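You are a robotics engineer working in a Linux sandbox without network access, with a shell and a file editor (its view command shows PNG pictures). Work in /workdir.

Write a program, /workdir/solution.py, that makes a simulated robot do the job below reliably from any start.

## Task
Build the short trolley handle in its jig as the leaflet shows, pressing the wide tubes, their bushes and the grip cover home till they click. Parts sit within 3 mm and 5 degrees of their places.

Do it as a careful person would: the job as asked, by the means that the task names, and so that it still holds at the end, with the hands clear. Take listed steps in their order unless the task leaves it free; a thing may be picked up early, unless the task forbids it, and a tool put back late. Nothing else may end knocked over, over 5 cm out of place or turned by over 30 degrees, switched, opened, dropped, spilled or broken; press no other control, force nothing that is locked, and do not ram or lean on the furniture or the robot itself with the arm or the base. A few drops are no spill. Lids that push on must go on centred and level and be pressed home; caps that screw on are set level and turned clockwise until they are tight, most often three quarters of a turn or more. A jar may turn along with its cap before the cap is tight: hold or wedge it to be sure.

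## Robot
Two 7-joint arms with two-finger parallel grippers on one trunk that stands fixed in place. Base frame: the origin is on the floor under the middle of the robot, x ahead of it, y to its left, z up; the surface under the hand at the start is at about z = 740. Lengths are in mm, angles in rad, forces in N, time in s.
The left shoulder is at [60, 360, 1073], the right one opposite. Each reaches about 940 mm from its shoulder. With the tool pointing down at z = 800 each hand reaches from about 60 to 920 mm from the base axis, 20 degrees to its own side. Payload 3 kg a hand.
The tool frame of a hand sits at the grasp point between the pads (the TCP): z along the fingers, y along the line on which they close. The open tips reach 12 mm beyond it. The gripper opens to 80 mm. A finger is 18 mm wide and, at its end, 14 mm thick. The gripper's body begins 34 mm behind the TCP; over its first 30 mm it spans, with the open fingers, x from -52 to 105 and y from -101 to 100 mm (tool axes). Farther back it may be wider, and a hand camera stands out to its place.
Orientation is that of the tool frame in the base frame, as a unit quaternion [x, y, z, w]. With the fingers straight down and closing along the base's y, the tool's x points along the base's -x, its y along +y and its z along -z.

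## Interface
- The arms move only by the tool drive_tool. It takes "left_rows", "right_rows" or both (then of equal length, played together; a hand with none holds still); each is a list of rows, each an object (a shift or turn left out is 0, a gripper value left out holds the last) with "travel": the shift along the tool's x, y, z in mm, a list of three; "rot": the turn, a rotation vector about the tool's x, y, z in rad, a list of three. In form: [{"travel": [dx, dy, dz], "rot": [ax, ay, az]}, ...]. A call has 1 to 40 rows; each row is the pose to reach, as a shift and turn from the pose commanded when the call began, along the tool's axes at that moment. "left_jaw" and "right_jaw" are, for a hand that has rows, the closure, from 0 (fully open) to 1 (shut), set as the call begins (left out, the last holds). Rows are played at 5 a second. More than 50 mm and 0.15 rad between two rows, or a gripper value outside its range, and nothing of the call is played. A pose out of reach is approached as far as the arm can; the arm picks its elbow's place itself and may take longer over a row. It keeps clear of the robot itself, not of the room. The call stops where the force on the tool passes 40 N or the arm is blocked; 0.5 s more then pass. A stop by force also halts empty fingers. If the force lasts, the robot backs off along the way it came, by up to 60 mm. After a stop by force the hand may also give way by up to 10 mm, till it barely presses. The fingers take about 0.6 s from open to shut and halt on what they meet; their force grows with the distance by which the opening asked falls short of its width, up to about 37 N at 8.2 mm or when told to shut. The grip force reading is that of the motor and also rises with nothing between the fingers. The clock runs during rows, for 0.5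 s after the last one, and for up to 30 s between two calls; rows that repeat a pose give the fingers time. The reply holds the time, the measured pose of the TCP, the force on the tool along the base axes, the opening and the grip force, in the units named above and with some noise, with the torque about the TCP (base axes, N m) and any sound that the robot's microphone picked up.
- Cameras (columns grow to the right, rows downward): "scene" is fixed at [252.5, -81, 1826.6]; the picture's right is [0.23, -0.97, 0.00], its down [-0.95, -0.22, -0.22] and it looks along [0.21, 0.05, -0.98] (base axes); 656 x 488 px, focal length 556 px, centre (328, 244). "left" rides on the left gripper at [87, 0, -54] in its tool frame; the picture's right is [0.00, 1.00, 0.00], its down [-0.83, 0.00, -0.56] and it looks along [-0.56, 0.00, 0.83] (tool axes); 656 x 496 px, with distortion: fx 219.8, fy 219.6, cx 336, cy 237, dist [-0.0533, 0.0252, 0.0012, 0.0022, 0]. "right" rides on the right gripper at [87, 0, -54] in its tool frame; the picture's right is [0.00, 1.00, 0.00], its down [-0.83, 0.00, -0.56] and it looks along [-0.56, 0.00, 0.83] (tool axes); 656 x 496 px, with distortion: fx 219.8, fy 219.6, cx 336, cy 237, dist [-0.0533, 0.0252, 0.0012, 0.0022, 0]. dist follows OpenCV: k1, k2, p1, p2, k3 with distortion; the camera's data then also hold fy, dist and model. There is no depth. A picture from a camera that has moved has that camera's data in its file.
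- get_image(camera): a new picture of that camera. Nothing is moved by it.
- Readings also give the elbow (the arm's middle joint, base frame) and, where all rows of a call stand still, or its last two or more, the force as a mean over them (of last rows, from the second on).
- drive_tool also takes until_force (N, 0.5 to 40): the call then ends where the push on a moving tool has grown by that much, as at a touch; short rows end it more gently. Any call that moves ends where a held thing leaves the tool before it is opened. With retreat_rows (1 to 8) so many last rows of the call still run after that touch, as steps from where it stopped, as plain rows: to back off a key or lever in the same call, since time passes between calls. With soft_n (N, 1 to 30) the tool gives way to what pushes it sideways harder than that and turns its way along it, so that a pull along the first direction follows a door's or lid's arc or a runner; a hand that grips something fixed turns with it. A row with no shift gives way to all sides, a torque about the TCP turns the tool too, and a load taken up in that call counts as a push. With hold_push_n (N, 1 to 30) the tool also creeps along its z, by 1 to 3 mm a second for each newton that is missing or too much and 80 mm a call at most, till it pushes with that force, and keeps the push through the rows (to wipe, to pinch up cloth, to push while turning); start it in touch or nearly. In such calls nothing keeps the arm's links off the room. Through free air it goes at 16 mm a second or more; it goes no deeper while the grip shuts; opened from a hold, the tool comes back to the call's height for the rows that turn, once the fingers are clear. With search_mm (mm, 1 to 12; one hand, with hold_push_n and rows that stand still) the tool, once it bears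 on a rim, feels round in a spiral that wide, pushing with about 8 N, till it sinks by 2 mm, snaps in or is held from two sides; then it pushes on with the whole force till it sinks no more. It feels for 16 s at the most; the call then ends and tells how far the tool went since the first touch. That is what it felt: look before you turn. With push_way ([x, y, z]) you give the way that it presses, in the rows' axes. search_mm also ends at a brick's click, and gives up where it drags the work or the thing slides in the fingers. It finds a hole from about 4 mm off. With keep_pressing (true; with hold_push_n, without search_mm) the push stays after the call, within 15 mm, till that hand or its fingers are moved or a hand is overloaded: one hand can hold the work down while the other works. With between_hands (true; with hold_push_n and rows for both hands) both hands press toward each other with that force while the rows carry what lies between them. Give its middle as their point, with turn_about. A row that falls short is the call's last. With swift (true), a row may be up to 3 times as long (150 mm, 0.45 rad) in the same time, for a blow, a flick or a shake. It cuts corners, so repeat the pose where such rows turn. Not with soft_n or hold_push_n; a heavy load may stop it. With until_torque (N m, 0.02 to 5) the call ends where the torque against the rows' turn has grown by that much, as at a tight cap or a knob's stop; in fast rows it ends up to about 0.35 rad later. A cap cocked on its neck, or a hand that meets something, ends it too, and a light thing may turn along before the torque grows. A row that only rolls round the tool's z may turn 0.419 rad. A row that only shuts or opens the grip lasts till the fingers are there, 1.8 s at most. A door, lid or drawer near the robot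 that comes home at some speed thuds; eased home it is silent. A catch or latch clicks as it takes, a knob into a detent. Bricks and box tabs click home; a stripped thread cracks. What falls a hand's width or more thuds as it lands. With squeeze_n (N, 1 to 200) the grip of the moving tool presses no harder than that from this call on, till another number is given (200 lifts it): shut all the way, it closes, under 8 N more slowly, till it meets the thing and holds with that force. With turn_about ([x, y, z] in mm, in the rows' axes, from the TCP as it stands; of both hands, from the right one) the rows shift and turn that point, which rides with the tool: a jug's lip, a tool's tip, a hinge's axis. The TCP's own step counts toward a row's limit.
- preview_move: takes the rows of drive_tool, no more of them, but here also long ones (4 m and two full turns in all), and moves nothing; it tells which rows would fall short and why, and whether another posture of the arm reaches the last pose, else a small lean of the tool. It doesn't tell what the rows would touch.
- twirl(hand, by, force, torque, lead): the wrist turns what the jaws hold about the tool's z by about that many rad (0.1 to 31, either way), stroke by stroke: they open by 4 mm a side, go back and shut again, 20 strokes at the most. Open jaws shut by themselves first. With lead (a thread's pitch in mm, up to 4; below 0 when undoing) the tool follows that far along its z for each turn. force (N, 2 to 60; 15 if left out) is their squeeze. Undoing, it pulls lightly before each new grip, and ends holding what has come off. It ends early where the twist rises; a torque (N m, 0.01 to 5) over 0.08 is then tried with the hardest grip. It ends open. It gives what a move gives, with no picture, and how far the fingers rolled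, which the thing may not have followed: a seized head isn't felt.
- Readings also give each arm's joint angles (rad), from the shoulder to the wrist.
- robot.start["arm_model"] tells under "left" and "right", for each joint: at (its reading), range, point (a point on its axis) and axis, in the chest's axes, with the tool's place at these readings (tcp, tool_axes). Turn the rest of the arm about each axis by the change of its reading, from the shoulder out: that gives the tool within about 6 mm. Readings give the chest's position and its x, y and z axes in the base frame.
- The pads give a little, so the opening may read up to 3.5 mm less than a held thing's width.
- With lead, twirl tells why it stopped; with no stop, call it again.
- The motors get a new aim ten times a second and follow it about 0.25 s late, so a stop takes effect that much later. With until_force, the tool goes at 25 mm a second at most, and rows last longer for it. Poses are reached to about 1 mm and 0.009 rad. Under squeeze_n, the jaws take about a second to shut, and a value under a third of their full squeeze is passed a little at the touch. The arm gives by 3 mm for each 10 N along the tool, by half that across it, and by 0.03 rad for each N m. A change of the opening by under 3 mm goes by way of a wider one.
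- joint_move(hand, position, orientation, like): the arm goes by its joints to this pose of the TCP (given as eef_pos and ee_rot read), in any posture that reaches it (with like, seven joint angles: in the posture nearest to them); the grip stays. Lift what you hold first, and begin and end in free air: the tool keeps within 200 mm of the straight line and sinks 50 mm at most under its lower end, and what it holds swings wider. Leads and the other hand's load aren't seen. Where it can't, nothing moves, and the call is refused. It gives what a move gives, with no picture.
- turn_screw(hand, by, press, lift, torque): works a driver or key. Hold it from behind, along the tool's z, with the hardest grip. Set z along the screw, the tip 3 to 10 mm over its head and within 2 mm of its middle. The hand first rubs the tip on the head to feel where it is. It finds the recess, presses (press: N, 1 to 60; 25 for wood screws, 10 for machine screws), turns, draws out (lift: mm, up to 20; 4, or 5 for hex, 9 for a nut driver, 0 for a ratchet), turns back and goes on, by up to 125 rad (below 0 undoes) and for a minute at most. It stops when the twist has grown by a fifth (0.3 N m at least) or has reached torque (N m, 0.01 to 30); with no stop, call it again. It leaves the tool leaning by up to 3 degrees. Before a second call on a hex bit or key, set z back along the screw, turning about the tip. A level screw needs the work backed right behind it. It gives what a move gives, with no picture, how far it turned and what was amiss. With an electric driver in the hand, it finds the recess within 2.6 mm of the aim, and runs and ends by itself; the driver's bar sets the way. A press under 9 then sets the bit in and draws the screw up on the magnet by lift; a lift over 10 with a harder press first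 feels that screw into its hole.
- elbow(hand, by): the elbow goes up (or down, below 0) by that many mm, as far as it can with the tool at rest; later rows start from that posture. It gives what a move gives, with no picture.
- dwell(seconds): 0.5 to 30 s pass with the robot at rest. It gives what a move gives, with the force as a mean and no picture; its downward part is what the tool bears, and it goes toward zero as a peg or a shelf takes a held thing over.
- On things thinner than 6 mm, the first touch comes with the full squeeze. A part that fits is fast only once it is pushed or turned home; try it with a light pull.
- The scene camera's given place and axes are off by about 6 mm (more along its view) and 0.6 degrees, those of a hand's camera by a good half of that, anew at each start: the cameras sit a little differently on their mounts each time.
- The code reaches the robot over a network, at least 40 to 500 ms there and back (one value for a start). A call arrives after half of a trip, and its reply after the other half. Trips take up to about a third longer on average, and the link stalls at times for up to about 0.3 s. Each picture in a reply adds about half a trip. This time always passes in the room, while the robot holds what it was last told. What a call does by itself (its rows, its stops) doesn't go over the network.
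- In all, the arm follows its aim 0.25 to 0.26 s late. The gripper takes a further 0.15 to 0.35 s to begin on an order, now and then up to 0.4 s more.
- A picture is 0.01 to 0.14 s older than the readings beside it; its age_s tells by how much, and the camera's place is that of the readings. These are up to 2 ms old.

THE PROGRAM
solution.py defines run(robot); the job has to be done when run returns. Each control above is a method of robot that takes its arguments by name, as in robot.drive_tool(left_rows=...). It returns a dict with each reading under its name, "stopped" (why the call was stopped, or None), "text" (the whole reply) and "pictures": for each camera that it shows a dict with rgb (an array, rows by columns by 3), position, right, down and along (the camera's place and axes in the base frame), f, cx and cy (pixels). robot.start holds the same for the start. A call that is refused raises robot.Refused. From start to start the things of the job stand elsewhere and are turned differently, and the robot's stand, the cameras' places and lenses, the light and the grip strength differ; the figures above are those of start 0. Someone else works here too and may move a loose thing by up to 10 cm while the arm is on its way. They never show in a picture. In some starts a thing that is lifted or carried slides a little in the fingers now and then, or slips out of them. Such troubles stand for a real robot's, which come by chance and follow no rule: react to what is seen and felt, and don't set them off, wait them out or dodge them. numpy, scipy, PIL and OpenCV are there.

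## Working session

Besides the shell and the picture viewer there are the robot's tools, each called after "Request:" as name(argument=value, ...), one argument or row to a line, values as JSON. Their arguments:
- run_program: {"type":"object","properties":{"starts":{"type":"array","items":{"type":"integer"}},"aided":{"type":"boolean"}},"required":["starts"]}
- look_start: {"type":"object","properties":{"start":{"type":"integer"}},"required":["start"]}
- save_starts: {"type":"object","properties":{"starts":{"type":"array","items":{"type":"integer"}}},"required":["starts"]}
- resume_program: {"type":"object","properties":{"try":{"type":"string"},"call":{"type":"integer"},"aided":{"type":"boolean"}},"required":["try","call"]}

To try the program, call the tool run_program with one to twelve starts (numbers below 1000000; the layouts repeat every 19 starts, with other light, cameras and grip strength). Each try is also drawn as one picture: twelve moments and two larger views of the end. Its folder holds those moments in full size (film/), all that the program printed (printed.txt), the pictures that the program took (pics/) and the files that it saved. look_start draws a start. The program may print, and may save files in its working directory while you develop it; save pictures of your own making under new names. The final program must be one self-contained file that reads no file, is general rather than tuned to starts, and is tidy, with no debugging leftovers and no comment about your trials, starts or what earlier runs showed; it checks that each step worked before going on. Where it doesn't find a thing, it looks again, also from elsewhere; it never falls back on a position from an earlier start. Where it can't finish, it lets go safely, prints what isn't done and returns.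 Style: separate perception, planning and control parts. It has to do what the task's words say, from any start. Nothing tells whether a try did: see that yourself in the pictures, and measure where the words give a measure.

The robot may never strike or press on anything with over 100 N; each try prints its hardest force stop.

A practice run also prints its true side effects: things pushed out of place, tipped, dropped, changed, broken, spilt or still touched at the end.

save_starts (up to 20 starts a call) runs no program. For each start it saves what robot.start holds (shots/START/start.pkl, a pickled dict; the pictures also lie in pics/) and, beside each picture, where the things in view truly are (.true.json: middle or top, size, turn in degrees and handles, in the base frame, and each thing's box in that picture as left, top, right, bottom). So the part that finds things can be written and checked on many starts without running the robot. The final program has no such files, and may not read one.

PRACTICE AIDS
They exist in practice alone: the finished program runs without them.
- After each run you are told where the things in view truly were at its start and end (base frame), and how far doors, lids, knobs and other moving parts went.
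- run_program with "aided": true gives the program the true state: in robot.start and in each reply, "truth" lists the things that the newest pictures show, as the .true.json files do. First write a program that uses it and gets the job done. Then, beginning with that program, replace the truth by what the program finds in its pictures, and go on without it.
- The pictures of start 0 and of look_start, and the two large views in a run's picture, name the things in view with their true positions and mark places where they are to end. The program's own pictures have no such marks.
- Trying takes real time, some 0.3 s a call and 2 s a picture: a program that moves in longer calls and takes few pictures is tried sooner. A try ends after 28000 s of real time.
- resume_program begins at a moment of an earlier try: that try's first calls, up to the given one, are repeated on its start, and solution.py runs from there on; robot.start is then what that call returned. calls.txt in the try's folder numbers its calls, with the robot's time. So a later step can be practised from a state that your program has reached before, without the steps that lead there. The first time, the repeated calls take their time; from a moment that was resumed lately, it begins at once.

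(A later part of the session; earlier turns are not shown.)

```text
right [ True] [-0.02  0.68  0.1   1.25 -0.06  1.3   0.07] [ 0.251  0.696 -0.309  1.246  0.201  1.318 -0.058] [-0.2  0.  -0.7]
right [ True] [ 0.32  0.64  0.09  1.31 -0.12  1.25 -0.79] [ 0.454  0.642 -0.093  1.311 -0.009  1.246 -0.843] [-0.4  0.  -0.7]
right [ True] [ 0.12  0.22  0.08  2.08 -0.44  0.97 -1.1 ] [ 0.377  0.223 -0.192  2.084 -0.375  0.946 -1.143] [-0.2 -0.6  0.7]
right [ True] [ 0.52  0.22  0.07  2.11 -0.39  0.78 -1.58] [ 0.518  0.216  0.073  2.114 -0.386  0.777 -1.581] [1.  0.3 0.1]
right [ True] [ 0.65  0.12  0.1   2.07 -0.01  1.12  0.05] [ 0.654  0.124  0.093  2.072 -0.005  1.122  0.051] [-0.6  0.8 -0.2]
right [ True] [ 0.08 -0.15  0.09  2.4   0.07  1.15  0.13] [ 0.422 -0.159 -0.246  2.405  0.012  1.145  0.178] [-0.8 -0.4 -1.8]
real 47 s, robot 47 s, cpu 1 s

start 3: the program ran to its end; ended at 63 s after 52 calls; force stops 0; side effects: none; picture: runs/015_start3/film.png
truly, at the start (base frame, mm): foot bracket middle [414.0, 187.0, 757.0], turned -88.0 degrees; top bezel middle [569.0, 405.0, 746.0], turned -23.0 degrees; grip shell middle [567.0, 246.0, 762.0], turned 89.0 degrees; button bar middle [420.0, -384.0, 750.0], turned -86.0 degrees; narrow tube middle [627.0, -227.0, 808.0], turned -96.0 degrees; push rod middle [621.0, -287.0, 800.0], turned -96.0 degrees; return spring middle [672.0, -398.0, 751.0], turned 60.0 degrees; narrow tube middle [687.0, -233.0, 808.0], turned -96.0 degrees; push rod middle [681.0, -293.0, 800.0], turned -96.0 degrees; return spring middle [410.0, -140.0, 751.0], turned -68.0 degrees; grip cover middle [664.0, 204.0, 749.0], turned 63.0 degrees; wide tube middle [412.0, -64.0, 780.0], turned -155.0 degrees; guide bush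 middle [682.0, 30.0, 751.0], turned -127.0 degrees; wide tube middle [424.0, 2.0, 780.0], turned -10.0 degrees; guide bush middle [618.0, -72.0, 751.0], turned -53.0 degrees; spring stand middle [495.0, -352.0, 748.0], turned -90.0 degrees
truly, at the end (base frame, mm): foot bracket middle [414.0, 187.0, 757.0], turned -88.0 degrees; top bezel middle [569.0, 405.0, 746.0], turned -23.0 degrees; grip shell middle [567.0, 246.0, 762.0], turned 89.0 degrees; button bar middle [420.0, -384.0, 750.0], turned -86.0 degrees; narrow tube middle [627.0, -227.0, 808.0], turned -96.0 degrees; push rod middle [621.0, -287.0, 800.0], turned -96.0 degrees; return spring middle [672.0, -398.0, 751.0], turned 60.0 degrees; narrow tube middle [687.0, -233.0, 808.0], turned -96.0 degrees; push rod middle [681.0, -293.0, 800.0], turned -96.0 degrees; return spring middle [410.0, -140.0, 751.0], turned -68.0 degrees; grip cover middle [664.0, 204.0, 749.0], turned 63.0 degrees; wide tube middle [412.0, -64.0, 780.0], turned -155.0 degrees; guide bush middle [682.0, 30.0, 751.0], turned -127.0 degrees; wide tube middle [424.0, 2.0, 780.0], turned -10.0 degrees; guide bush middle [618.0, -72.0, 751.0], turned -53.0 degrees; spring stand middle [495.0, -352.0, 748.0], turned -90.0 degrees
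left [ True] [-0.53 -0.09  0.14  2.35 -0.23  1.05 -0.78] [ 0.175 -0.105 -0.552  2.344 -0.3    1.072 -0.724] [ 0.6  1.5 -0.6]
left [ True] [-0.29  0.66  0.11  1.28 -0.24  1.27 -1.16] [ 0.063  0.693 -0.393  1.285  0.087  1.255 -1.326] [ 0.3 -0.6  0.1]
left [ True] [-0.04  0.67  0.12  1.26 -0.07  1.3   0.08] [ 0.353  0.719 -0.461  1.248  0.304  1.33  -0.103] [-1.2  0.2 -0.8]
left [ True] [ 0.3   0.64  0.12  1.32 -0.14  1.26 -0.78] [ 0.564  0.648 -0.246  1.318  0.086  1.25  -0.892] [-2.   0.1  1.4]
left [ True] [ 0.06  0.22  0.14  2.09 -0.46  0.96 -1.08] [ 0.534  0.23  -0.354  2.094 -0.332  0.922 -1.168] [-0.4  0.  -0.3]
left [ True] [ 0.47  0.21  0.12  2.12 -0.4   0.78 -1.58] [ 0.663  0.209 -0.077  2.124 -0.344  0.764 -1.613] [-0.4  1.7  0.1]
left [ True] [ 0.62  0.12  0.12  2.07 -0.01  1.12  0.05] [ 0.791  0.124 -0.049  2.072  0.016  1.119  0.031] [ 0.3 -0.9 -0.6]
left [ True] [ 0.05 -0.15  0.12  2.4   0.07  1.16  0.13] [ 0.571 -0.161 -0.393  2.396 -0.01   1.154  0.197] [ 0.4  0.8 -0.4]
right [ True] [-0.46 -0.09  0.08  2.36 -0.23  1.05 -0.77] [-0.143 -0.094 -0.237  2.353 -0.258  1.056 -0.75 ] [ 0.4  1.2 -3. ]
right [ True] [-0.22  0.66  0.02  1.28 -0.19  1.27 -1.19] [-0.134  0.661 -0.105  1.279 -0.11   1.262 -1.23 ] [0.6 1.4 2.1]
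right [ True] [ 0.03  0.67  0.02  1.25 -0.01  1.31  0.05] [ 0.14   0.677 -0.147  1.25   0.096  1.307 -0.005] [-0.1 -2.2  0.2]
right [ True] [ 0.37  0.63  0.02  1.32 -0.08  1.24 -0.81] [ 0.314  0.637  0.099  1.318 -0.131  1.25  -0.784] [-0.8 -2.1  1.1]
right [ True] [ 0.11  0.22  0.08  2.09 -0.44  0.96 -1.1 ] [ 0.178  0.215  0.01   2.087 -0.424  0.953 -1.11 ] [-1.4 -2.3  1. ]
right [ True] [ 0.55  0.21  0.05  2.11 -0.38  0.78 -1.58] [ 0.34   0.223  0.262  2.11  -0.443  0.791 -1.541] [-0.7  2.9  0.3]
right [ True] [0.73 0.12 0.01 2.07 0.01 1.13 0.04] [ 0.485  0.131  0.267  2.066 -0.028  1.126  0.065] [0.6 0.9 0.3]
right [ True] [ 0.17 -0.15 -0.    2.4   0.05  1.15  0.15] [ 0.182 -0.147 -0.009  2.396  0.049  1.152  0.152] [ 0.4 -0.4 -1.8]
real 39 s, robot 39 s, cpu 1 s

start 4: the program ran to its end; ended at 68 s after 52 calls; force stops 0; side effects: none; picture: runs/015_start4/film.png
truly, at the start (base frame, mm): foot bracket middle [461.0, 416.0, 757.0], turned -97.0 degrees; top bezel middle [543.0, 446.0, 746.0], turned -97.0 degrees; grip shell middle [621.0, 451.0, 762.0], turned -85.0 degrees; button bar middle [476.0, 129.0, 750.0], turned -80.0 degrees; narrow tube middle [640.0, -87.0, 808.0], turned -99.0 degrees; push rod middle [630.0, -146.0, 800.0], turned -99.0 degrees; return spring middle [855.0, -73.0, 751.0], turned 35.0 degrees; narrow tube middle [699.0, -96.0, 808.0], turned -99.0 degrees; push rod middle [689.0, -156.0, 800.0], turned -99.0 degrees; return spring middle [412.0, 230.0, 751.0], turned 169.0 degrees; grip cover middle [722.0, 440.0, 749.0], turned -107.0 degrees; wide tube middle [697.0, -254.0, 750.0], turned 19.0 degrees; guide bush middle [748.0, 90.0, 751.0], turned 97.0 degrees; wide tube middle [744.0, 306.0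, 780.0], turned 133.0 degrees; guide bush middle [515.0, -260.0, 751.0], turned -95.0 degrees; tube stand middle [670.0, -88.0, 755.0], turned -99.0 degrees
truly, at the end (base frame, mm): foot bracket middle [461.0, 416.0, 757.0], turned -97.0 degrees; top bezel middle [543.0, 446.0, 746.0], turned -97.0 degrees; grip shell middle [621.0, 451.0, 762.0], turned -85.0 degrees; button bar middle [476.0, 129.0, 750.0], turned -80.0 degrees; narrow tube middle [640.0, -87.0, 808.0], turned -99.0 degrees; push rod middle [630.0, -146.0, 800.0], turned -99.0 degrees; narrow tube middle [699.0, -96.0, 808.0], turned -99.0 degrees; push rod middle [689.0, -156.0, 800.0], turned -99.0 degrees; return spring middle [412.0, 230.0, 751.0], turned 169.0 degrees; grip cover middle [722.0, 440.0, 749.0], turned -107.0 degrees; wide tube middle [697.0, -254.0, 750.0], turned 19.0 degrees; guide bush middle [748.0, 90.0, 751.0], turned 97.0 degrees; wide tube middle [744.0, 306.0, 780.0], turned 133.0 degrees; guide bush middle [515.0, -260.0, 751.0], turned -95.0 degrees
left [ True] [-0.52 -0.09  0.13  2.35 -0.22  1.06 -0.78] [-0.075 -0.094 -0.305  2.346 -0.265  1.066 -0.747] [ 0.6  0.6 -1.1]
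left [ True] [-0.24  0.65  0.04  1.3  -0.2   1.26 -1.18] [-0.093  0.658 -0.162  1.299 -0.075  1.246 -1.243] [-0.8 -2.3 -0.8]
left [ True] [ 0.03  0.67  0.02  1.26 -0.01  1.3   0.04] [ 0.178  0.675 -0.199  1.253  0.129  1.309 -0.024] [-1.1  0.2  1.8]
left [ True] [ 0.37  0.64  0.03  1.31 -0.08  1.26 -0.8 ] [ 0.382  0.644  0.007  1.304 -0.072  1.257 -0.808] [-1.2 -1.2 -0.2]
left [ True] [ 0.04  0.23  0.15  2.07 -0.46  0.96 -1.08] [ 0.272  0.229 -0.087  2.075 -0.398  0.942 -1.129] [ 3.6  1.6 -0.8]
left [ True] [ 0.48  0.22  0.11  2.12 -0.4   0.77 -1.57] [ 0.424  0.218  0.171  2.117 -0.414  0.778 -1.56 ] [-0.5 -0.6 -1.2]
left [ True] [0.73 0.12 0.02 2.08 0.   1.12 0.04] [ 0.564  0.119  0.187  2.079 -0.019  1.122  0.059] [-1.3  0.8  0.4]
left [ True] [ 0.19 -0.16 -0.01  2.4   0.05  1.16  0.15] [ 0.258 -0.159 -0.079  2.402  0.038  1.161  0.159] [-3.1 -1.   1.2]
right [ True] [-0.47 -0.09  0.09  2.35 -0.23  1.06 -0.78] [ 0.152 -0.105 -0.525  2.342 -0.291  1.075 -0.728] [ 1.2  0.2 -0.1]
right [ True] [-0.25  0.66  0.06  1.29 -0.21  1.26 -1.18] [ 0.047  0.686 -0.374  1.292  0.066  1.246 -1.319] [-0.1 -1.7  0.6]
right [ True] [-0.01  0.67  0.08  1.25 -0.05  1.3   0.06] [ 0.339  0.716 -0.436  1.248  0.286  1.326 -0.099] [-1.3  2.1 -1.3]
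right [ True] [ 0.33  0.65  0.07  1.3  -0.11  1.26 -0.79] [ 0.511  0.654 -0.178  1.299  0.045  1.253 -0.871] [ 0.9  0.3 -0.5]
right [ True] [ 0.16  0.22  0.03  2.09 -0.43  0.95 -1.1 ] [ 0.511  0.225 -0.332  2.096 -0.339  0.925 -1.164] [-1.9 -0.1 -0.2]
right [ True] [ 0.56  0.21  0.03  2.12 -0.37  0.77 -1.59] [ 0.642  0.213 -0.056  2.121 -0.349  0.764 -1.609] [ 0.8 -1.4  0. ]
right [ True] [ 0.66  0.12  0.09  2.07 -0.    1.12  0.05] [ 0.773  0.12  -0.03   2.072  0.01   1.122  0.038] [0.3 0.1 0.6]
right [ True] [ 0.09 -0.16  0.09  2.4   0.07  1.15  0.14] [ 0.56  -0.168 -0.375  2.403 -0.009  1.154  0.202] [-2.7  1.  -1.1]
real 41 s, robot 41 s, cpu 1 s

start 5: the program ran to its end; ended at 84 s after 52 calls; force stops 0; side effects: none; picture: runs/015_start5/film.png
truly, at the start (base frame, mm): foot bracket middle [466.0, 191.0, 757.0], turned -99.0 degrees; top bezel middle [558.0, 299.0, 746.0], turned -89.0 degrees; grip shell middle [619.0, 244.0, 762.0], turned -94.0 degrees; button bar middle [564.0, -135.0, 750.0], turned 173.0 degrees; narrow tube middle [647.0, -273.0, 808.0], turned -92.0 degrees; push rod middle [644.0, -333.0, 800.0], turned -92.0 degrees; return spring middle [790.0, -262.0, 751.0], turned 150.0 degrees; narrow tube middle [707.0, -275.0, 808.0], turned -92.0 degrees; push rod middle [704.0, -335.0, 800.0], turned -92.0 degrees; return spring middle [529.0, -263.0, 751.0], turned -56.0 degrees; grip cover middle [804.0, 302.0, 749.0], turned 29.0 degrees; wide tube middle [441.0, -292.0, 780.0], turned 39.0 degrees; guide bush middle [463.0, -217.0, 751.0], turned -109.0 degrees; wide tube middle [786.0, -357.0, 780.0], turned -6.0 degrees; guide bush middle [611.0, -420.0, 751.0], turned -54.0 degrees; spring stand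 middle [545.0, -352.0, 748.0], turned -90.0 degrees
truly, at the end (base frame, mm): foot bracket middle [466.0, 191.0, 757.0], turned -99.0 degrees; top bezel middle [558.0, 299.0, 746.0], turned -89.0 degrees; grip shell middle [619.0, 244.0, 762.0], turned -94.0 degrees; button bar middle [564.0, -135.0, 750.0], turned 173.0 degrees; narrow tube middle [647.0, -273.0, 808.0], turned -92.0 degrees; push rod middle [644.0, -333.0, 800.0], turned -92.0 degrees; return spring middle [790.0, -262.0, 751.0], turned 150.0 degrees; narrow tube middle [707.0, -275.0, 808.0], turned -92.0 degrees; push rod middle [704.0, -335.0, 800.0], turned -92.0 degrees; return spring middle [529.0, -263.0, 751.0], turned -56.0 degrees; grip cover middle [804.0, 302.0, 749.0], turned 29.0 degrees; wide tube middle [441.0, -292.0, 780.0], turned 39.0 degrees; guide bush middle [463.0, -217.0, 751.0], turned -109.0 degrees; wide tube middle [786.0, -357.0, 780.0], turned -6.0 degrees; guide bush middle [611.0, -420.0, 751.0], turned -54.0 degrees; spring stand middle [545.0, -352.0, 748.0], turned -90.0 degrees
left [ True] [-0.47 -0.09  0.08  2.35 -0.23  1.06 -0.78] [ 0.012 -0.098 -0.391  2.344 -0.276  1.073 -0.744] [0.  0.7 0.3]
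left [ True] [-0.25  0.66  0.06  1.29 -0.21  1.26 -1.18] [-0.049  0.665 -0.229  1.295 -0.028  1.243 -1.274] [0.  0.2 0.3]
left [ True] [-0.    0.68  0.07  1.25 -0.04  1.31  0.06] [ 0.244  0.696 -0.297  1.241  0.195  1.325 -0.052] [-0.6 -1.3 -0.4]
left [ True] [ 0.34  0.64  0.06  1.31 -0.11  1.25 -0.79] [ 0.447  0.642 -0.084  1.311 -0.017  1.243 -0.838] [ 0.6  0.  -0.4]
left [ True] [ 0.13  0.23  0.07  2.08 -0.44  0.96 -1.1 ] [ 0.368  0.229 -0.18   2.08  -0.377  0.944 -1.138] [ 0.9 -0.9 -0.5]
left [ True] [ 0.54  0.21  0.05  2.12 -0.38  0.78 -1.59] [ 0.51   0.211  0.082  2.117 -0.389  0.777 -1.578] [-0.3  0.4  1.3]
left [ True] [ 0.68  0.12  0.07  2.08 -0.    1.12  0.05] [ 0.644  0.122  0.101  2.077 -0.009  1.115  0.056] [ 0.3  0.  -0.8]
left [ True] [ 0.1  -0.15  0.07  2.39  0.06  1.16  0.13] [ 0.426 -0.15  -0.25   2.393  0.016  1.155  0.175] [ 1.1  0.3 -0.5]
right [ True] [-0.61 -0.09  0.22  2.35 -0.21  1.06 -0.79] [-0.106 -0.096 -0.274  2.346 -0.262  1.072 -0.752] [0.3 0.1 0.6]
right [ True] [-0.29  0.66  0.12  1.3  -0.25  1.26 -1.16] [-0.115  0.656 -0.136  1.302 -0.093  1.241 -1.236] [-1.1 -0.2 -1.3]
right [ True] [-0.02  0.68  0.09  1.25 -0.06  1.3   0.07] [ 0.161  0.679 -0.175  1.25   0.112  1.304 -0.017] [ 0.5 -0.3  0.3]
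right [ True] [ 0.31  0.65  0.1   1.29 -0.13  1.26 -0.78] [ 0.335  0.648  0.073  1.295 -0.113  1.262 -0.789] [0.6 0.3 1. ]
right [ True] [-0.04  0.22  0.24  2.08 -0.49  0.97 -1.07] [ 0.251  0.218 -0.061  2.089 -0.412  0.942 -1.121] [-0.4 -0.5  0.4]
right [ True] [ 0.4   0.22  0.2   2.11 -0.41  0.79 -1.56] [ 0.401  0.22   0.194  2.112 -0.414  0.787 -1.564] [ 0.5 -0.2  0. ]
right [ True] [ 0.65  0.12  0.09  2.07 -0.01  1.12  0.05] [ 0.546  0.124  0.204  2.073 -0.021  1.119  0.065] [-0.4  0.7 -0.2]
right [ True] [ 0.12 -0.15  0.06  2.4   0.06  1.15  0.14] [ 0.239 -0.148 -0.065  2.395  0.042  1.155  0.155] [ 0.3  0.3 -0.6]
real 53 s, robot 52 s, cpu 1 s

start 6: the program ran to its end; ended at 73 s after 52 calls; force stops 0; side effects: none; picture: runs/015_start6/film.png
truly, at the start (base frame, mm): foot bracket middle [514.0, 313.0, 757.0], turned 100.0 degrees; top bezel middle [619.0, 428.0, 746.0], turned -92.0 degrees; grip shell middle [781.0, 242.0, 762.0], turned 89.0 degrees; button bar middle [517.0, -177.0, 750.0], turned -72.0 degrees; narrow tube middle [679.0, -111.0, 808.0], turned -96.0 degrees; push rod middle [673.0, -171.0, 800.0], turned -96.0 degrees; return spring middle [497.0, 97.0, 751.0], turned -175.0 degrees; narrow tube middle [739.0, -118.0, 808.0], turned -96.0 degrees; push rod middle [733.0, -177.0, 800.0], turned -96.0 degrees; return spring middle [846.0, 5.0, 751.0], turned 19.0 degrees; grip cover middle [709.0, 335.0, 749.0], turned 100.0 degrees; wide tube middle [822.0, -65.0, 780.0], turned -14.0 degrees; guide bush middle [609.0, -292.0, 751.0], turned 126.0 degrees; wide tube middle [833.0, 165.0, 780.0], turned 176.0 degrees; guide bush middle [749.0, 82.0, 751.0], turned -49.0 degrees; spring stand middle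 [595.0, -202.0, 748.0], turned -90.0 degrees
truly, at the end (base frame, mm): foot bracket middle [514.0, 313.0, 757.0], turned 100.0 degrees; top bezel middle [619.0, 428.0, 746.0], turned -92.0 degrees; grip shell middle [781.0, 242.0, 762.0], turned 89.0 degrees; button bar middle [517.0, -177.0, 750.0], turned -72.0 degrees; narrow tube middle [679.0, -111.0, 808.0], turned -96.0 degrees; push rod middle [673.0, -171.0, 800.0], turned -96.0 degrees; return spring middle [497.0, 97.0, 751.0], turned -175.0 degrees; narrow tube middle [739.0, -118.0, 808.0], turned -96.0 degrees; push rod middle [733.0, -177.0, 800.0], turned -96.0 degrees; return spring middle [846.0, 5.0, 751.0], turned 19.0 degrees; grip cover middle [709.0, 335.0, 749.0], turned 100.0 degrees; wide tube middle [822.0, -65.0, 780.0], turned -14.0 degrees; guide bush middle [609.0, -292.0, 751.0], turned 126.0 degrees; wide tube middle [833.0, 165.0, 780.0], turned 176.0 degrees; guide bush middle [749.0, 82.0, 751.0], turned -49.0 degrees
left [ True] [-0.58 -0.1   0.19  2.35 -0.21  1.06 -0.79] [ 0.042 -0.106 -0.422  2.351 -0.281  1.07  -0.74 ] [-1.3  0.5  0.6]
left [ True] [-0.3   0.67  0.13  1.28 -0.26  1.27 -1.16] [-0.009  0.681 -0.29   1.285  0.01   1.251 -1.29 ] [ 0.6  1.  -1.6]
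left [ True] [-0.04  0.68  0.11  1.25 -0.07  1.31  0.08] [ 0.26   0.696 -0.321  1.244  0.209  1.319 -0.061] [-0.4 -0.4  0.3]
left [ True] [ 0.3   0.64  0.12  1.31 -0.14  1.25 -0.78] [ 0.456  0.642 -0.099  1.311 -0.002  1.248 -0.85 ] [-0.4  0.5 -0.5]
left [ True] [ 0.    0.22  0.2   2.08 -0.48  0.97 -1.07] [ 0.387  0.222 -0.199  2.089 -0.377  0.939 -1.134] [-1.  -1.1  0.4]
left [ True] [ 0.43  0.21  0.16  2.12 -0.42  0.78 -1.56] [ 5.860e-01  2.090e-01  2.000e-03  2.122e+00 -3.700e-01  7.680e-01
 -1.595e+00] [-0.5  0.9  0.2]
left [ True] [ 0.63  0.12  0.12  2.08 -0.    1.12  0.05] [0.716 0.12  0.026 2.077 0.01  1.115 0.04 ] [ 0.1  0.3 -0.4]
left [ True] [ 0.08 -0.15  0.09  2.4   0.07  1.15  0.14] [ 0.4   -0.157 -0.222  2.398  0.017  1.152  0.178] [-0.4 -0.1 -0.1]
right [ True] [-0.47 -0.09  0.09  2.35 -0.23  1.06 -0.78] [-0.031 -0.094 -0.347  2.344 -0.271  1.072 -0.745] [ 0.4  0.  -1. ]
right [ True] [-0.25  0.65  0.06  1.3  -0.21  1.25 -1.17] [-0.07   0.653 -0.195  1.307 -0.051  1.237 -1.255] [-1.1  2.   0.9]
right [ True] [-0.01  0.68  0.07  1.24 -0.04  1.32  0.06] [ 0.225  0.696 -0.274  1.234  0.18   1.325 -0.051] [ 0.4 -0.8  0.1]
right [ True] [ 0.34  0.64  0.07  1.32 -0.11  1.25 -0.79] [ 0.403  0.635 -0.023  1.318 -0.056  1.244 -0.817] [-1.1 -0.2  0.7]
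right [ True] [ 0.14  0.22  0.06  2.08 -0.45  0.96 -1.09] [ 0.305  0.222 -0.117  2.087 -0.4    0.942 -1.124] [-0.5 -0.3 -0.4]
right [ True] [ 0.54  0.22  0.05  2.11 -0.38  0.78 -1.59] [ 0.452  0.216  0.141  2.114 -0.405  0.784 -1.571] [0.2 0.  0.1]
right [ True] [0.67 0.12 0.07 2.07 0.   1.12 0.05] [ 0.588  0.12   0.159  2.075 -0.009  1.122  0.054] [-0.4 -0.4  0.6]
right [ True] [ 0.1  -0.15  0.07  2.4   0.07  1.15  0.14] [ 0.374 -0.155 -0.197  2.4    0.023  1.148  0.173] [-0.1 -0.1 -0.3]
real 41 s, robot 41 s, cpu 1 s

start 7: the program ran to its end; ended at 63 s after 52 calls; force stops 0; side effects: none; picture: runs/015_start7/film.png
truly, at the start (base frame, mm): foot bracket middle [514.0, 402.0, 757.0], turned -87.0 degrees; top bezel middle [590.0, 443.0, 746.0], turned 83.0 degrees; grip shell middle [667.0, 355.0, 762.0], turned -89.0 degrees; button bar middle [516.0, -85.0, 750.0], turned 94.0 degrees; narrow tube middle [713.0, -146.0, 808.0], turned -72.0 degrees; push rod middle [731.0, -203.0, 800.0], turned -72.0 degrees; return spring middle [535.0, -207.0, 751.0], turned 10.0 degrees; narrow tube middle [770.0, -128.0, 808.0], turned -72.0 degrees; push rod middle [788.0, -185.0, 800.0], turned -72.0 degrees; return spring middle [551.0, 26.0, 751.0], turned -168.0 degrees; grip cover middle [857.0, 269.0, 749.0], turned 30.0 degrees; wide tube middle [600.0, -106.0, 780.0], turned -90.0 degrees; guide bush middle [486.0, 66.0, 751.0], turned 47.0 degrees; wide tube middle [529.0, 126.0, 750.0], turned 83.0 degrees; guide bush middle [610.0, -366.0, 751.0], turned -116.0 degrees; spring stand middle [595.0, -252.0, 748.0], turned -90.0 degrees
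truly, at the end (base frame, mm): foot bracket middle [514.0, 402.0, 757.0], turned -87.0 degrees; top bezel middle [590.0, 443.0, 746.0], turned 83.0 degrees; grip shell middle [667.0, 355.0, 762.0], turned -89.0 degrees; button bar middle [516.0, -85.0, 750.0], turned 94.0 degrees; narrow tube middle [713.0, -146.0, 808.0], turned -72.0 degrees; push rod middle [731.0, -203.0, 800.0], turned -72.0 degrees; return spring middle [535.0, -207.0, 751.0], turned 10.0 degrees; narrow tube middle [770.0, -128.0, 808.0], turned -72.0 degrees; push rod middle [788.0, -185.0, 800.0], turned -72.0 degrees; return spring middle [551.0, 26.0, 751.0], turned -168.0 degrees; grip cover middle [857.0, 269.0, 749.0], turned 30.0 degrees; wide tube middle [600.0, -106.0, 780.0], turned -90.0 degrees; guide bush middle [486.0, 66.0, 751.0], turned 47.0 degrees; wide tube middle [529.0, 126.0, 750.0], turned 83.0 degrees; guide bush middle [610.0, -366.0, 751.0], turned -116.0 degrees
left [ True] [-0.56 -0.1   0.18  2.35 -0.21  1.05 -0.79] [-0.089 -0.098 -0.29   2.349 -0.264  1.065 -0.752] [ 0.2 -0.7 -0.2]
left [ True] [-0.29  0.66  0.11  1.29 -0.24  1.26 -1.16] [-0.108  0.66  -0.148  1.297 -0.08   1.244 -1.244] [-0.9  0.6 -2. ]
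left [ True] [-0.02  0.68  0.09  1.24 -0.06  1.31  0.08] [ 0.171  0.688 -0.187  1.237  0.12   1.318 -0.012] [ 0.6 -1.1 -0.1]
left [ True] [ 0.31  0.65  0.1   1.31 -0.13  1.25 -0.78] [ 0.374  0.642  0.017  1.309 -0.079  1.246 -0.808] [ 0.7  0.4 -0.8]
left [ True] [ 0.01  0.22  0.19  2.09 -0.48  0.96 -1.08] [ 0.264  0.215 -0.077  2.098 -0.41   0.937 -1.121] [-2.4  1.5 -0.9]
left [ True] [ 0.45  0.21  0.15  2.12 -0.4   0.79 -1.58] [ 0.415  0.216  0.18   2.114 -0.414  0.789 -1.567] [-0.4  0.9  0.3]
left [ True] [ 0.65  0.12  0.09  2.07 -0.01  1.12  0.05] [ 0.557  0.124  0.192  2.072 -0.017  1.119  0.063] [ 0.9 -1.1  1. ]
left [ True] [ 0.11 -0.15  0.07  2.39  0.06  1.16  0.15] [ 0.253 -0.154 -0.073  2.395  0.035  1.162  0.168] [-0.6 -1.2  1.6]
right [ True] [-0.53 -0.1   0.15  2.36 -0.22  1.06 -0.79] [-0.047 -0.105 -0.332  2.353 -0.271  1.072 -0.745] [-2.2  0.7  0.5]
right [ True] [-0.29  0.66  0.1   1.3  -0.24  1.26 -1.16] [-0.082  0.661 -0.185  1.299 -0.059  1.241 -1.257] [-1.1 -1.6 -2.4]
right [ True] [-0.03  0.69  0.1   1.23 -0.06  1.32  0.07] [ 0.218  0.698 -0.262  1.227  0.173  1.326 -0.04 ] [1.7 0.9 1.1]
right [ True] [ 0.31  0.65  0.1   1.29 -0.14  1.26 -0.78] [ 0.394  0.651 -0.01   1.297 -0.063  1.255 -0.817] [ 1.1  1.1 -1.3]
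right [ True] [ 0.06  0.23  0.14  2.07 -0.46  0.97 -1.09] [ 0.291  0.223 -0.103  2.077 -0.396  0.951 -1.133] [ 1.5 -0.1  1.2]
right [ True] [ 0.48  0.22  0.11  2.12 -0.41  0.77 -1.56] [ 0.445  0.216  0.152  2.119 -0.421  0.773 -1.553] [-0.5  0.6 -1.2]
right [ True] [0.64 0.12 0.1  2.08 0.   1.12 0.05] [ 0.578  0.119  0.169  2.075 -0.007  1.124  0.054] [-1.  -1.   0.9]
right [ True] [ 0.08 -0.16  0.09  2.4   0.07  1.16  0.14] [ 0.367 -0.161 -0.187  2.4    0.023  1.155  0.176] [-1.1  0.9  1.5]
real 42 s, robot 42 s, cpu 1 s

start 8: the program ran to its end; ended at 65 s after 52 calls; force stops 0; side effects: none; picture: runs/015_start8/film.png
truly, at the start (base frame, mm): foot bracket middle [402.0, 286.0, 757.0], turned -94.0 degrees; top bezel middle [508.0, 341.0, 746.0], turned 92.0 degrees; grip shell middle [566.0, 315.0, 762.0], turned -89.0 degrees; button bar middle [589.0, -459.0, 750.0], turned -6.0 degrees; narrow tube middle [586.0, -219.0, 808.0], turned -82.0 degrees; push rod middle [595.0, -278.0, 800.0], turned -82.0 degrees; return spring middle [663.0, 42.0, 751.0], turned -80.0 degrees; narrow tube middle [646.0, -210.0, 808.0], turned -82.0 degrees; push rod middle [654.0, -270.0, 800.0], turned -82.0 degrees; return spring middle [614.0, -49.0, 751.0], turned 13.0 degrees; grip cover middle [665.0, 254.0, 749.0], turned 97.0 degrees; wide tube middle [559.0, -371.0, 780.0], turned -122.0 degrees; guide bush middle [449.0, -160.0, 751.0], turned 165.0 degrees; wide tube middle [655.0, -358.0, 780.0], turned -176.0 degrees; guide bush middle [420.0, 50.0, 751.0], turned -154.0 degrees; tube stand middle [615.0, -211.0, 755.0], turned -82.0 degrees
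truly, at the end (base frame, mm): foot bracket middle [402.0, 286.0, 757.0], turned -94.0 degrees; top bezel middle [508.0, 341.0, 746.0], turned 92.0 degrees; grip shell middle [566.0, 315.0, 762.0], turned -89.0 degrees; button bar middle [589.0, -459.0, 750.0], turned -6.0 degrees; narrow tube middle [586.0, -219.0, 808.0], turned -82.0 degrees; push rod middle [595.0, -278.0, 800.0], turned -82.0 degrees; return spring middle [663.0, 42.0, 751.0], turned -80.0 degrees; narrow tube middle [646.0, -210.0, 808.0], turned -82.0 degrees; push rod middle [654.0, -270.0, 800.0], turned -82.0 degrees; return spring middle [614.0, -49.0, 751.0], turned 13.0 degrees; grip cover middle [665.0, 254.0, 749.0], turned 97.0 degrees; wide tube middle [559.0, -371.0, 780.0], turned -122.0 degrees; guide bush middle [449.0, -160.0, 751.0], turned 165.0 degrees; wide tube middle [655.0, -358.0, 780.0], turned -176.0 degrees; guide bush middle [420.0, 50.0, 751.0], turned -154.0 degrees; spring stand middle [495.0, -302.0, 748.0], turned -90.0 degrees
left [ True] [-0.56 -0.09  0.17  2.35 -0.22  1.05 -0.79] [-0.101 -0.094 -0.281  2.346 -0.262  1.066 -0.752] [ 0.4  1.  -0.6]
left [ True] [-0.3   0.67  0.13  1.28 -0.26  1.27 -1.16] [-0.11   0.667 -0.14   1.279 -0.089  1.257 -1.239] [ 1.5 -0.4 -0.2]
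left [ True] [-0.05  0.67  0.13  1.26 -0.08  1.3   0.08] [ 0.166  0.675 -0.18   1.258  0.113  1.306 -0.016] [-2.3  0.  -0.7]
left [ True] [ 0.29  0.64  0.13  1.32 -0.14  1.25 -0.77] [ 0.333  0.637  0.07   1.318 -0.108  1.246 -0.794] [-0.4  2.2  0.5]
left [ True] [ 0.04  0.24  0.16  2.07 -0.47  0.96 -1.08] [ 0.255  0.232 -0.061  2.075 -0.41   0.942 -1.117] [ 3.2 -3.  -2.6]
left [ True] [ 0.46  0.21  0.14  2.12 -0.4   0.78 -1.56] [ 0.407  0.213  0.192  2.115 -0.417  0.787 -1.555] [-1.3 -1.   1.7]
left [ True] [ 0.62  0.12  0.13  2.08 -0.01  1.12  0.05] [ 0.545  0.12   0.204  2.075 -0.021  1.121  0.054] [-0.3  0.6  0.7]
left [ True] [ 0.06 -0.16  0.11  2.41  0.07  1.16  0.13] [ 0.239 -0.155 -0.063  2.405  0.045  1.155  0.157] [-3.6 -0.7 -2. ]
right [ True] [-0.5  -0.09  0.12  2.35 -0.23  1.06 -0.78] [-0.079 -0.098 -0.298  2.351 -0.267  1.072 -0.745] [-1.   1.4 -1.3]
right [ True] [-0.26  0.66  0.08  1.28 -0.23  1.26 -1.17] [-0.098  0.66  -0.157  1.286 -0.077  1.25  -1.246] [1.7 1.6 2.7]
right [ True] [-0.02  0.68  0.08  1.24 -0.04  1.31  0.06] [ 0.169  0.684 -0.194  1.236  0.133  1.319 -0.026] [ 1.  -1.6  2.4]
right [ True] [ 0.33  0.64  0.08  1.31 -0.12  1.24 -0.78] [ 0.374  0.642  0.016  1.312 -0.08   1.244 -0.806] [-0.1 -0.5 -2.7]
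right [ True] [ 0.09  0.22  0.11  2.08 -0.45  0.97 -1.09] [ 0.265  0.216 -0.073  2.086 -0.405  0.953 -1.124] [-1.3 -0.1  1. ]
right [ True] [ 0.5   0.22  0.09  2.12 -0.4   0.77 -1.58] [ 0.415  0.218  0.178  2.114 -0.419  0.782 -1.562] [ 1.  -0.5 -0.2]
right [ True] [ 0.66  0.13  0.08  2.07 -0.    1.13  0.05] [ 0.557  0.126  0.192  2.068 -0.016  1.127  0.059] [-0.2  1.1  0.7]
right [ True] [ 0.1  -0.15  0.07  2.39  0.06  1.16  0.14] [ 0.253 -0.148 -0.073  2.393  0.038  1.157  0.159] [ 0.2  1.4 -0.1]
real 41 s, robot 41 s, cpu 1 s

start 9: the program ran to its end; ended at 78 s after 52 calls; force stops 0; side effects: none; picture: runs/015_start9/film.png
truly, at the start (base frame, mm): foot bracket middle [470.0, 420.0, 757.0], turned 95.0 degrees; top bezel middle [463.0, 148.0, 746.0], turned 113.0 degrees; grip shell middle [585.0, 243.0, 762.0], turned -72.0 degrees; button bar middle [523.0, -90.0, 750.0], turned -78.0 degrees; narrow tube middle [628.0, -278.0, 808.0], turned -89.0 degrees; push rod middle [630.0, -338.0, 800.0], turned -89.0 degrees; return spring middle [696.0, -49.0, 751.0], turned -171.0 degrees; narrow tube middle [688.0, -276.0, 808.0], turned -89.0 degrees; push rod middle [690.0, -336.0, 800.0], turned -89.0 degrees; return spring middle [778.0, -280.0, 751.0], turned -179.0 degrees; grip cover middle [737.0, 304.0, 749.0], turned -68.0 degrees; wide tube middle [445.0, -161.0, 780.0], turned 49.0 degrees; guide bush middle [459.0, -34.0, 751.0], turned 168.0 degrees; wide tube middle [755.0, -142.0, 780.0], turned 143.0 degrees; guide bush middle [833.0, -225.0, 751.0], turned 90.0 degrees; tube stand middle [658.0, -273.0, 755.0], turned -89.0 degrees
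truly, at the end (base frame, mm): foot bracket middle [470.0, 420.0, 757.0], turned 95.0 degrees; top bezel middle [463.0, 148.0, 746.0], turned 113.0 degrees; grip shell middle [585.0, 243.0, 762.0], turned -72.0 degrees; button bar middle [523.0, -90.0, 750.0], turned -78.0 degrees; narrow tube middle [628.0, -278.0, 808.0], turned -89.0 degrees; push rod middle [630.0, -338.0, 800.0], turned -89.0 degrees; return spring middle [696.0, -49.0, 751.0], turned -171.0 degrees; narrow tube middle [688.0, -276.0, 808.0], turned -89.0 degrees; push rod middle [690.0, -336.0, 800.0], turned -89.0 degrees; return spring middle [778.0, -280.0, 751.0], turned -179.0 degrees; grip cover middle [737.0, 304.0, 749.0], turned -68.0 degrees; wide tube middle [445.0, -161.0, 780.0], turned 49.0 degrees; guide bush middle [459.0, -34.0, 751.0], turned 168.0 degrees; wide tube middle [755.0, -142.0, 780.0], turned 143.0 degrees; guide bush middle [833.0, -225.0, 751.0], turned 90.0 degrees; spring stand middle [545.0, -352.0, 748.0], turned -90.0 degrees
left [ True] [-0.62 -0.1   0.24  2.35 -0.21  1.05 -0.79] [-0.072 -0.098 -0.309  2.349 -0.267  1.065 -0.747] [-0.2 -0.1 -1.2]
left [ True] [-0.33  0.66  0.17  1.29 -0.28  1.27 -1.15] [-0.094  0.656 -0.166  1.3   -0.072  1.243 -1.251] [-1.1  0.9 -0.3]
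left [ True] [-0.07  0.68  0.16  1.24 -0.1   1.32  0.09] [ 0.18   0.688 -0.202  1.237  0.131  1.316 -0.019] [0.8 0.  0.7]
left [ True] [ 0.27  0.65  0.16  1.31 -0.17  1.26 -0.76] [ 0.384  0.639  0.002  1.311 -0.07   1.25  -0.813] [-0.3  0.9  0.3]
left [ True] [-0.05  0.23  0.25  2.08 -0.49  0.97 -1.07] [ 0.278  0.222 -0.091  2.084 -0.401  0.942 -1.127] [ 1.   0.7 -0.4]
left [ True] [ 0.38  0.22  0.21  2.11 -0.43  0.79 -1.55] [ 0.428  0.222  0.166  2.112 -0.417  0.78  -1.562] [ 1.3  0.6 -1.3]
left [ True] [ 0.59  0.13  0.16  2.07 -0.01  1.12  0.06] [ 0.569  0.126  0.18   2.073 -0.012  1.115  0.058] [ 0.2 -1.7 -0.5]
left [ True] [ 0.04 -0.15  0.13  2.39  0.07  1.16  0.13] [ 0.262 -0.147 -0.086  2.393  0.037  1.155  0.161] [ 0.6 -0.3 -1.1]
right [ True] [-0.49 -0.09  0.1   2.35 -0.22  1.06 -0.78] [-0.089 -0.096 -0.291  2.347 -0.264  1.07  -0.75 ] [-0.6  0.  -0.6]
right [ True] [-0.26  0.65  0.07  1.29 -0.22  1.26 -1.18] [-0.105  0.654 -0.148  1.3   -0.084  1.243 -1.244] [-0.5  0.4  0.1]
right [ True] [-0.01  0.68  0.08  1.24 -0.05  1.31  0.06] [ 0.169  0.682 -0.188  1.243  0.122  1.309 -0.021] [ 1.  -1.2  1. ]
right [ True] [ 0.33  0.65  0.08  1.3  -0.12  1.25 -0.79] [ 0.372  0.644  0.019  1.306 -0.079  1.25  -0.806] [ 0.8  0.2 -0.3]
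right [ True] [ 0.1   0.23  0.1   2.07 -0.45  0.97 -1.09] [ 0.265  0.227 -0.072  2.072 -0.405  0.955 -1.119] [2.3 2.4 0.9]
right [ True] [ 0.5   0.21  0.09  2.12 -0.39  0.78 -1.58] [ 0.414  0.213  0.182  2.115 -0.412  0.789 -1.564] [-1.  -0.5  1.5]
right [ True] [0.67 0.12 0.08 2.08 0.   1.12 0.05] [ 0.553  0.122  0.195  2.077 -0.012  1.121  0.058] [-1.2 -0.5 -0.6]
right [ True] [ 0.09 -0.16  0.08  2.4   0.06  1.16  0.13] [ 0.248 -0.157 -0.075  2.402  0.04   1.155  0.15 ] [-1.4 -1.2  0.1]
real 44 s, robot 43 s, cpu 1 s
```

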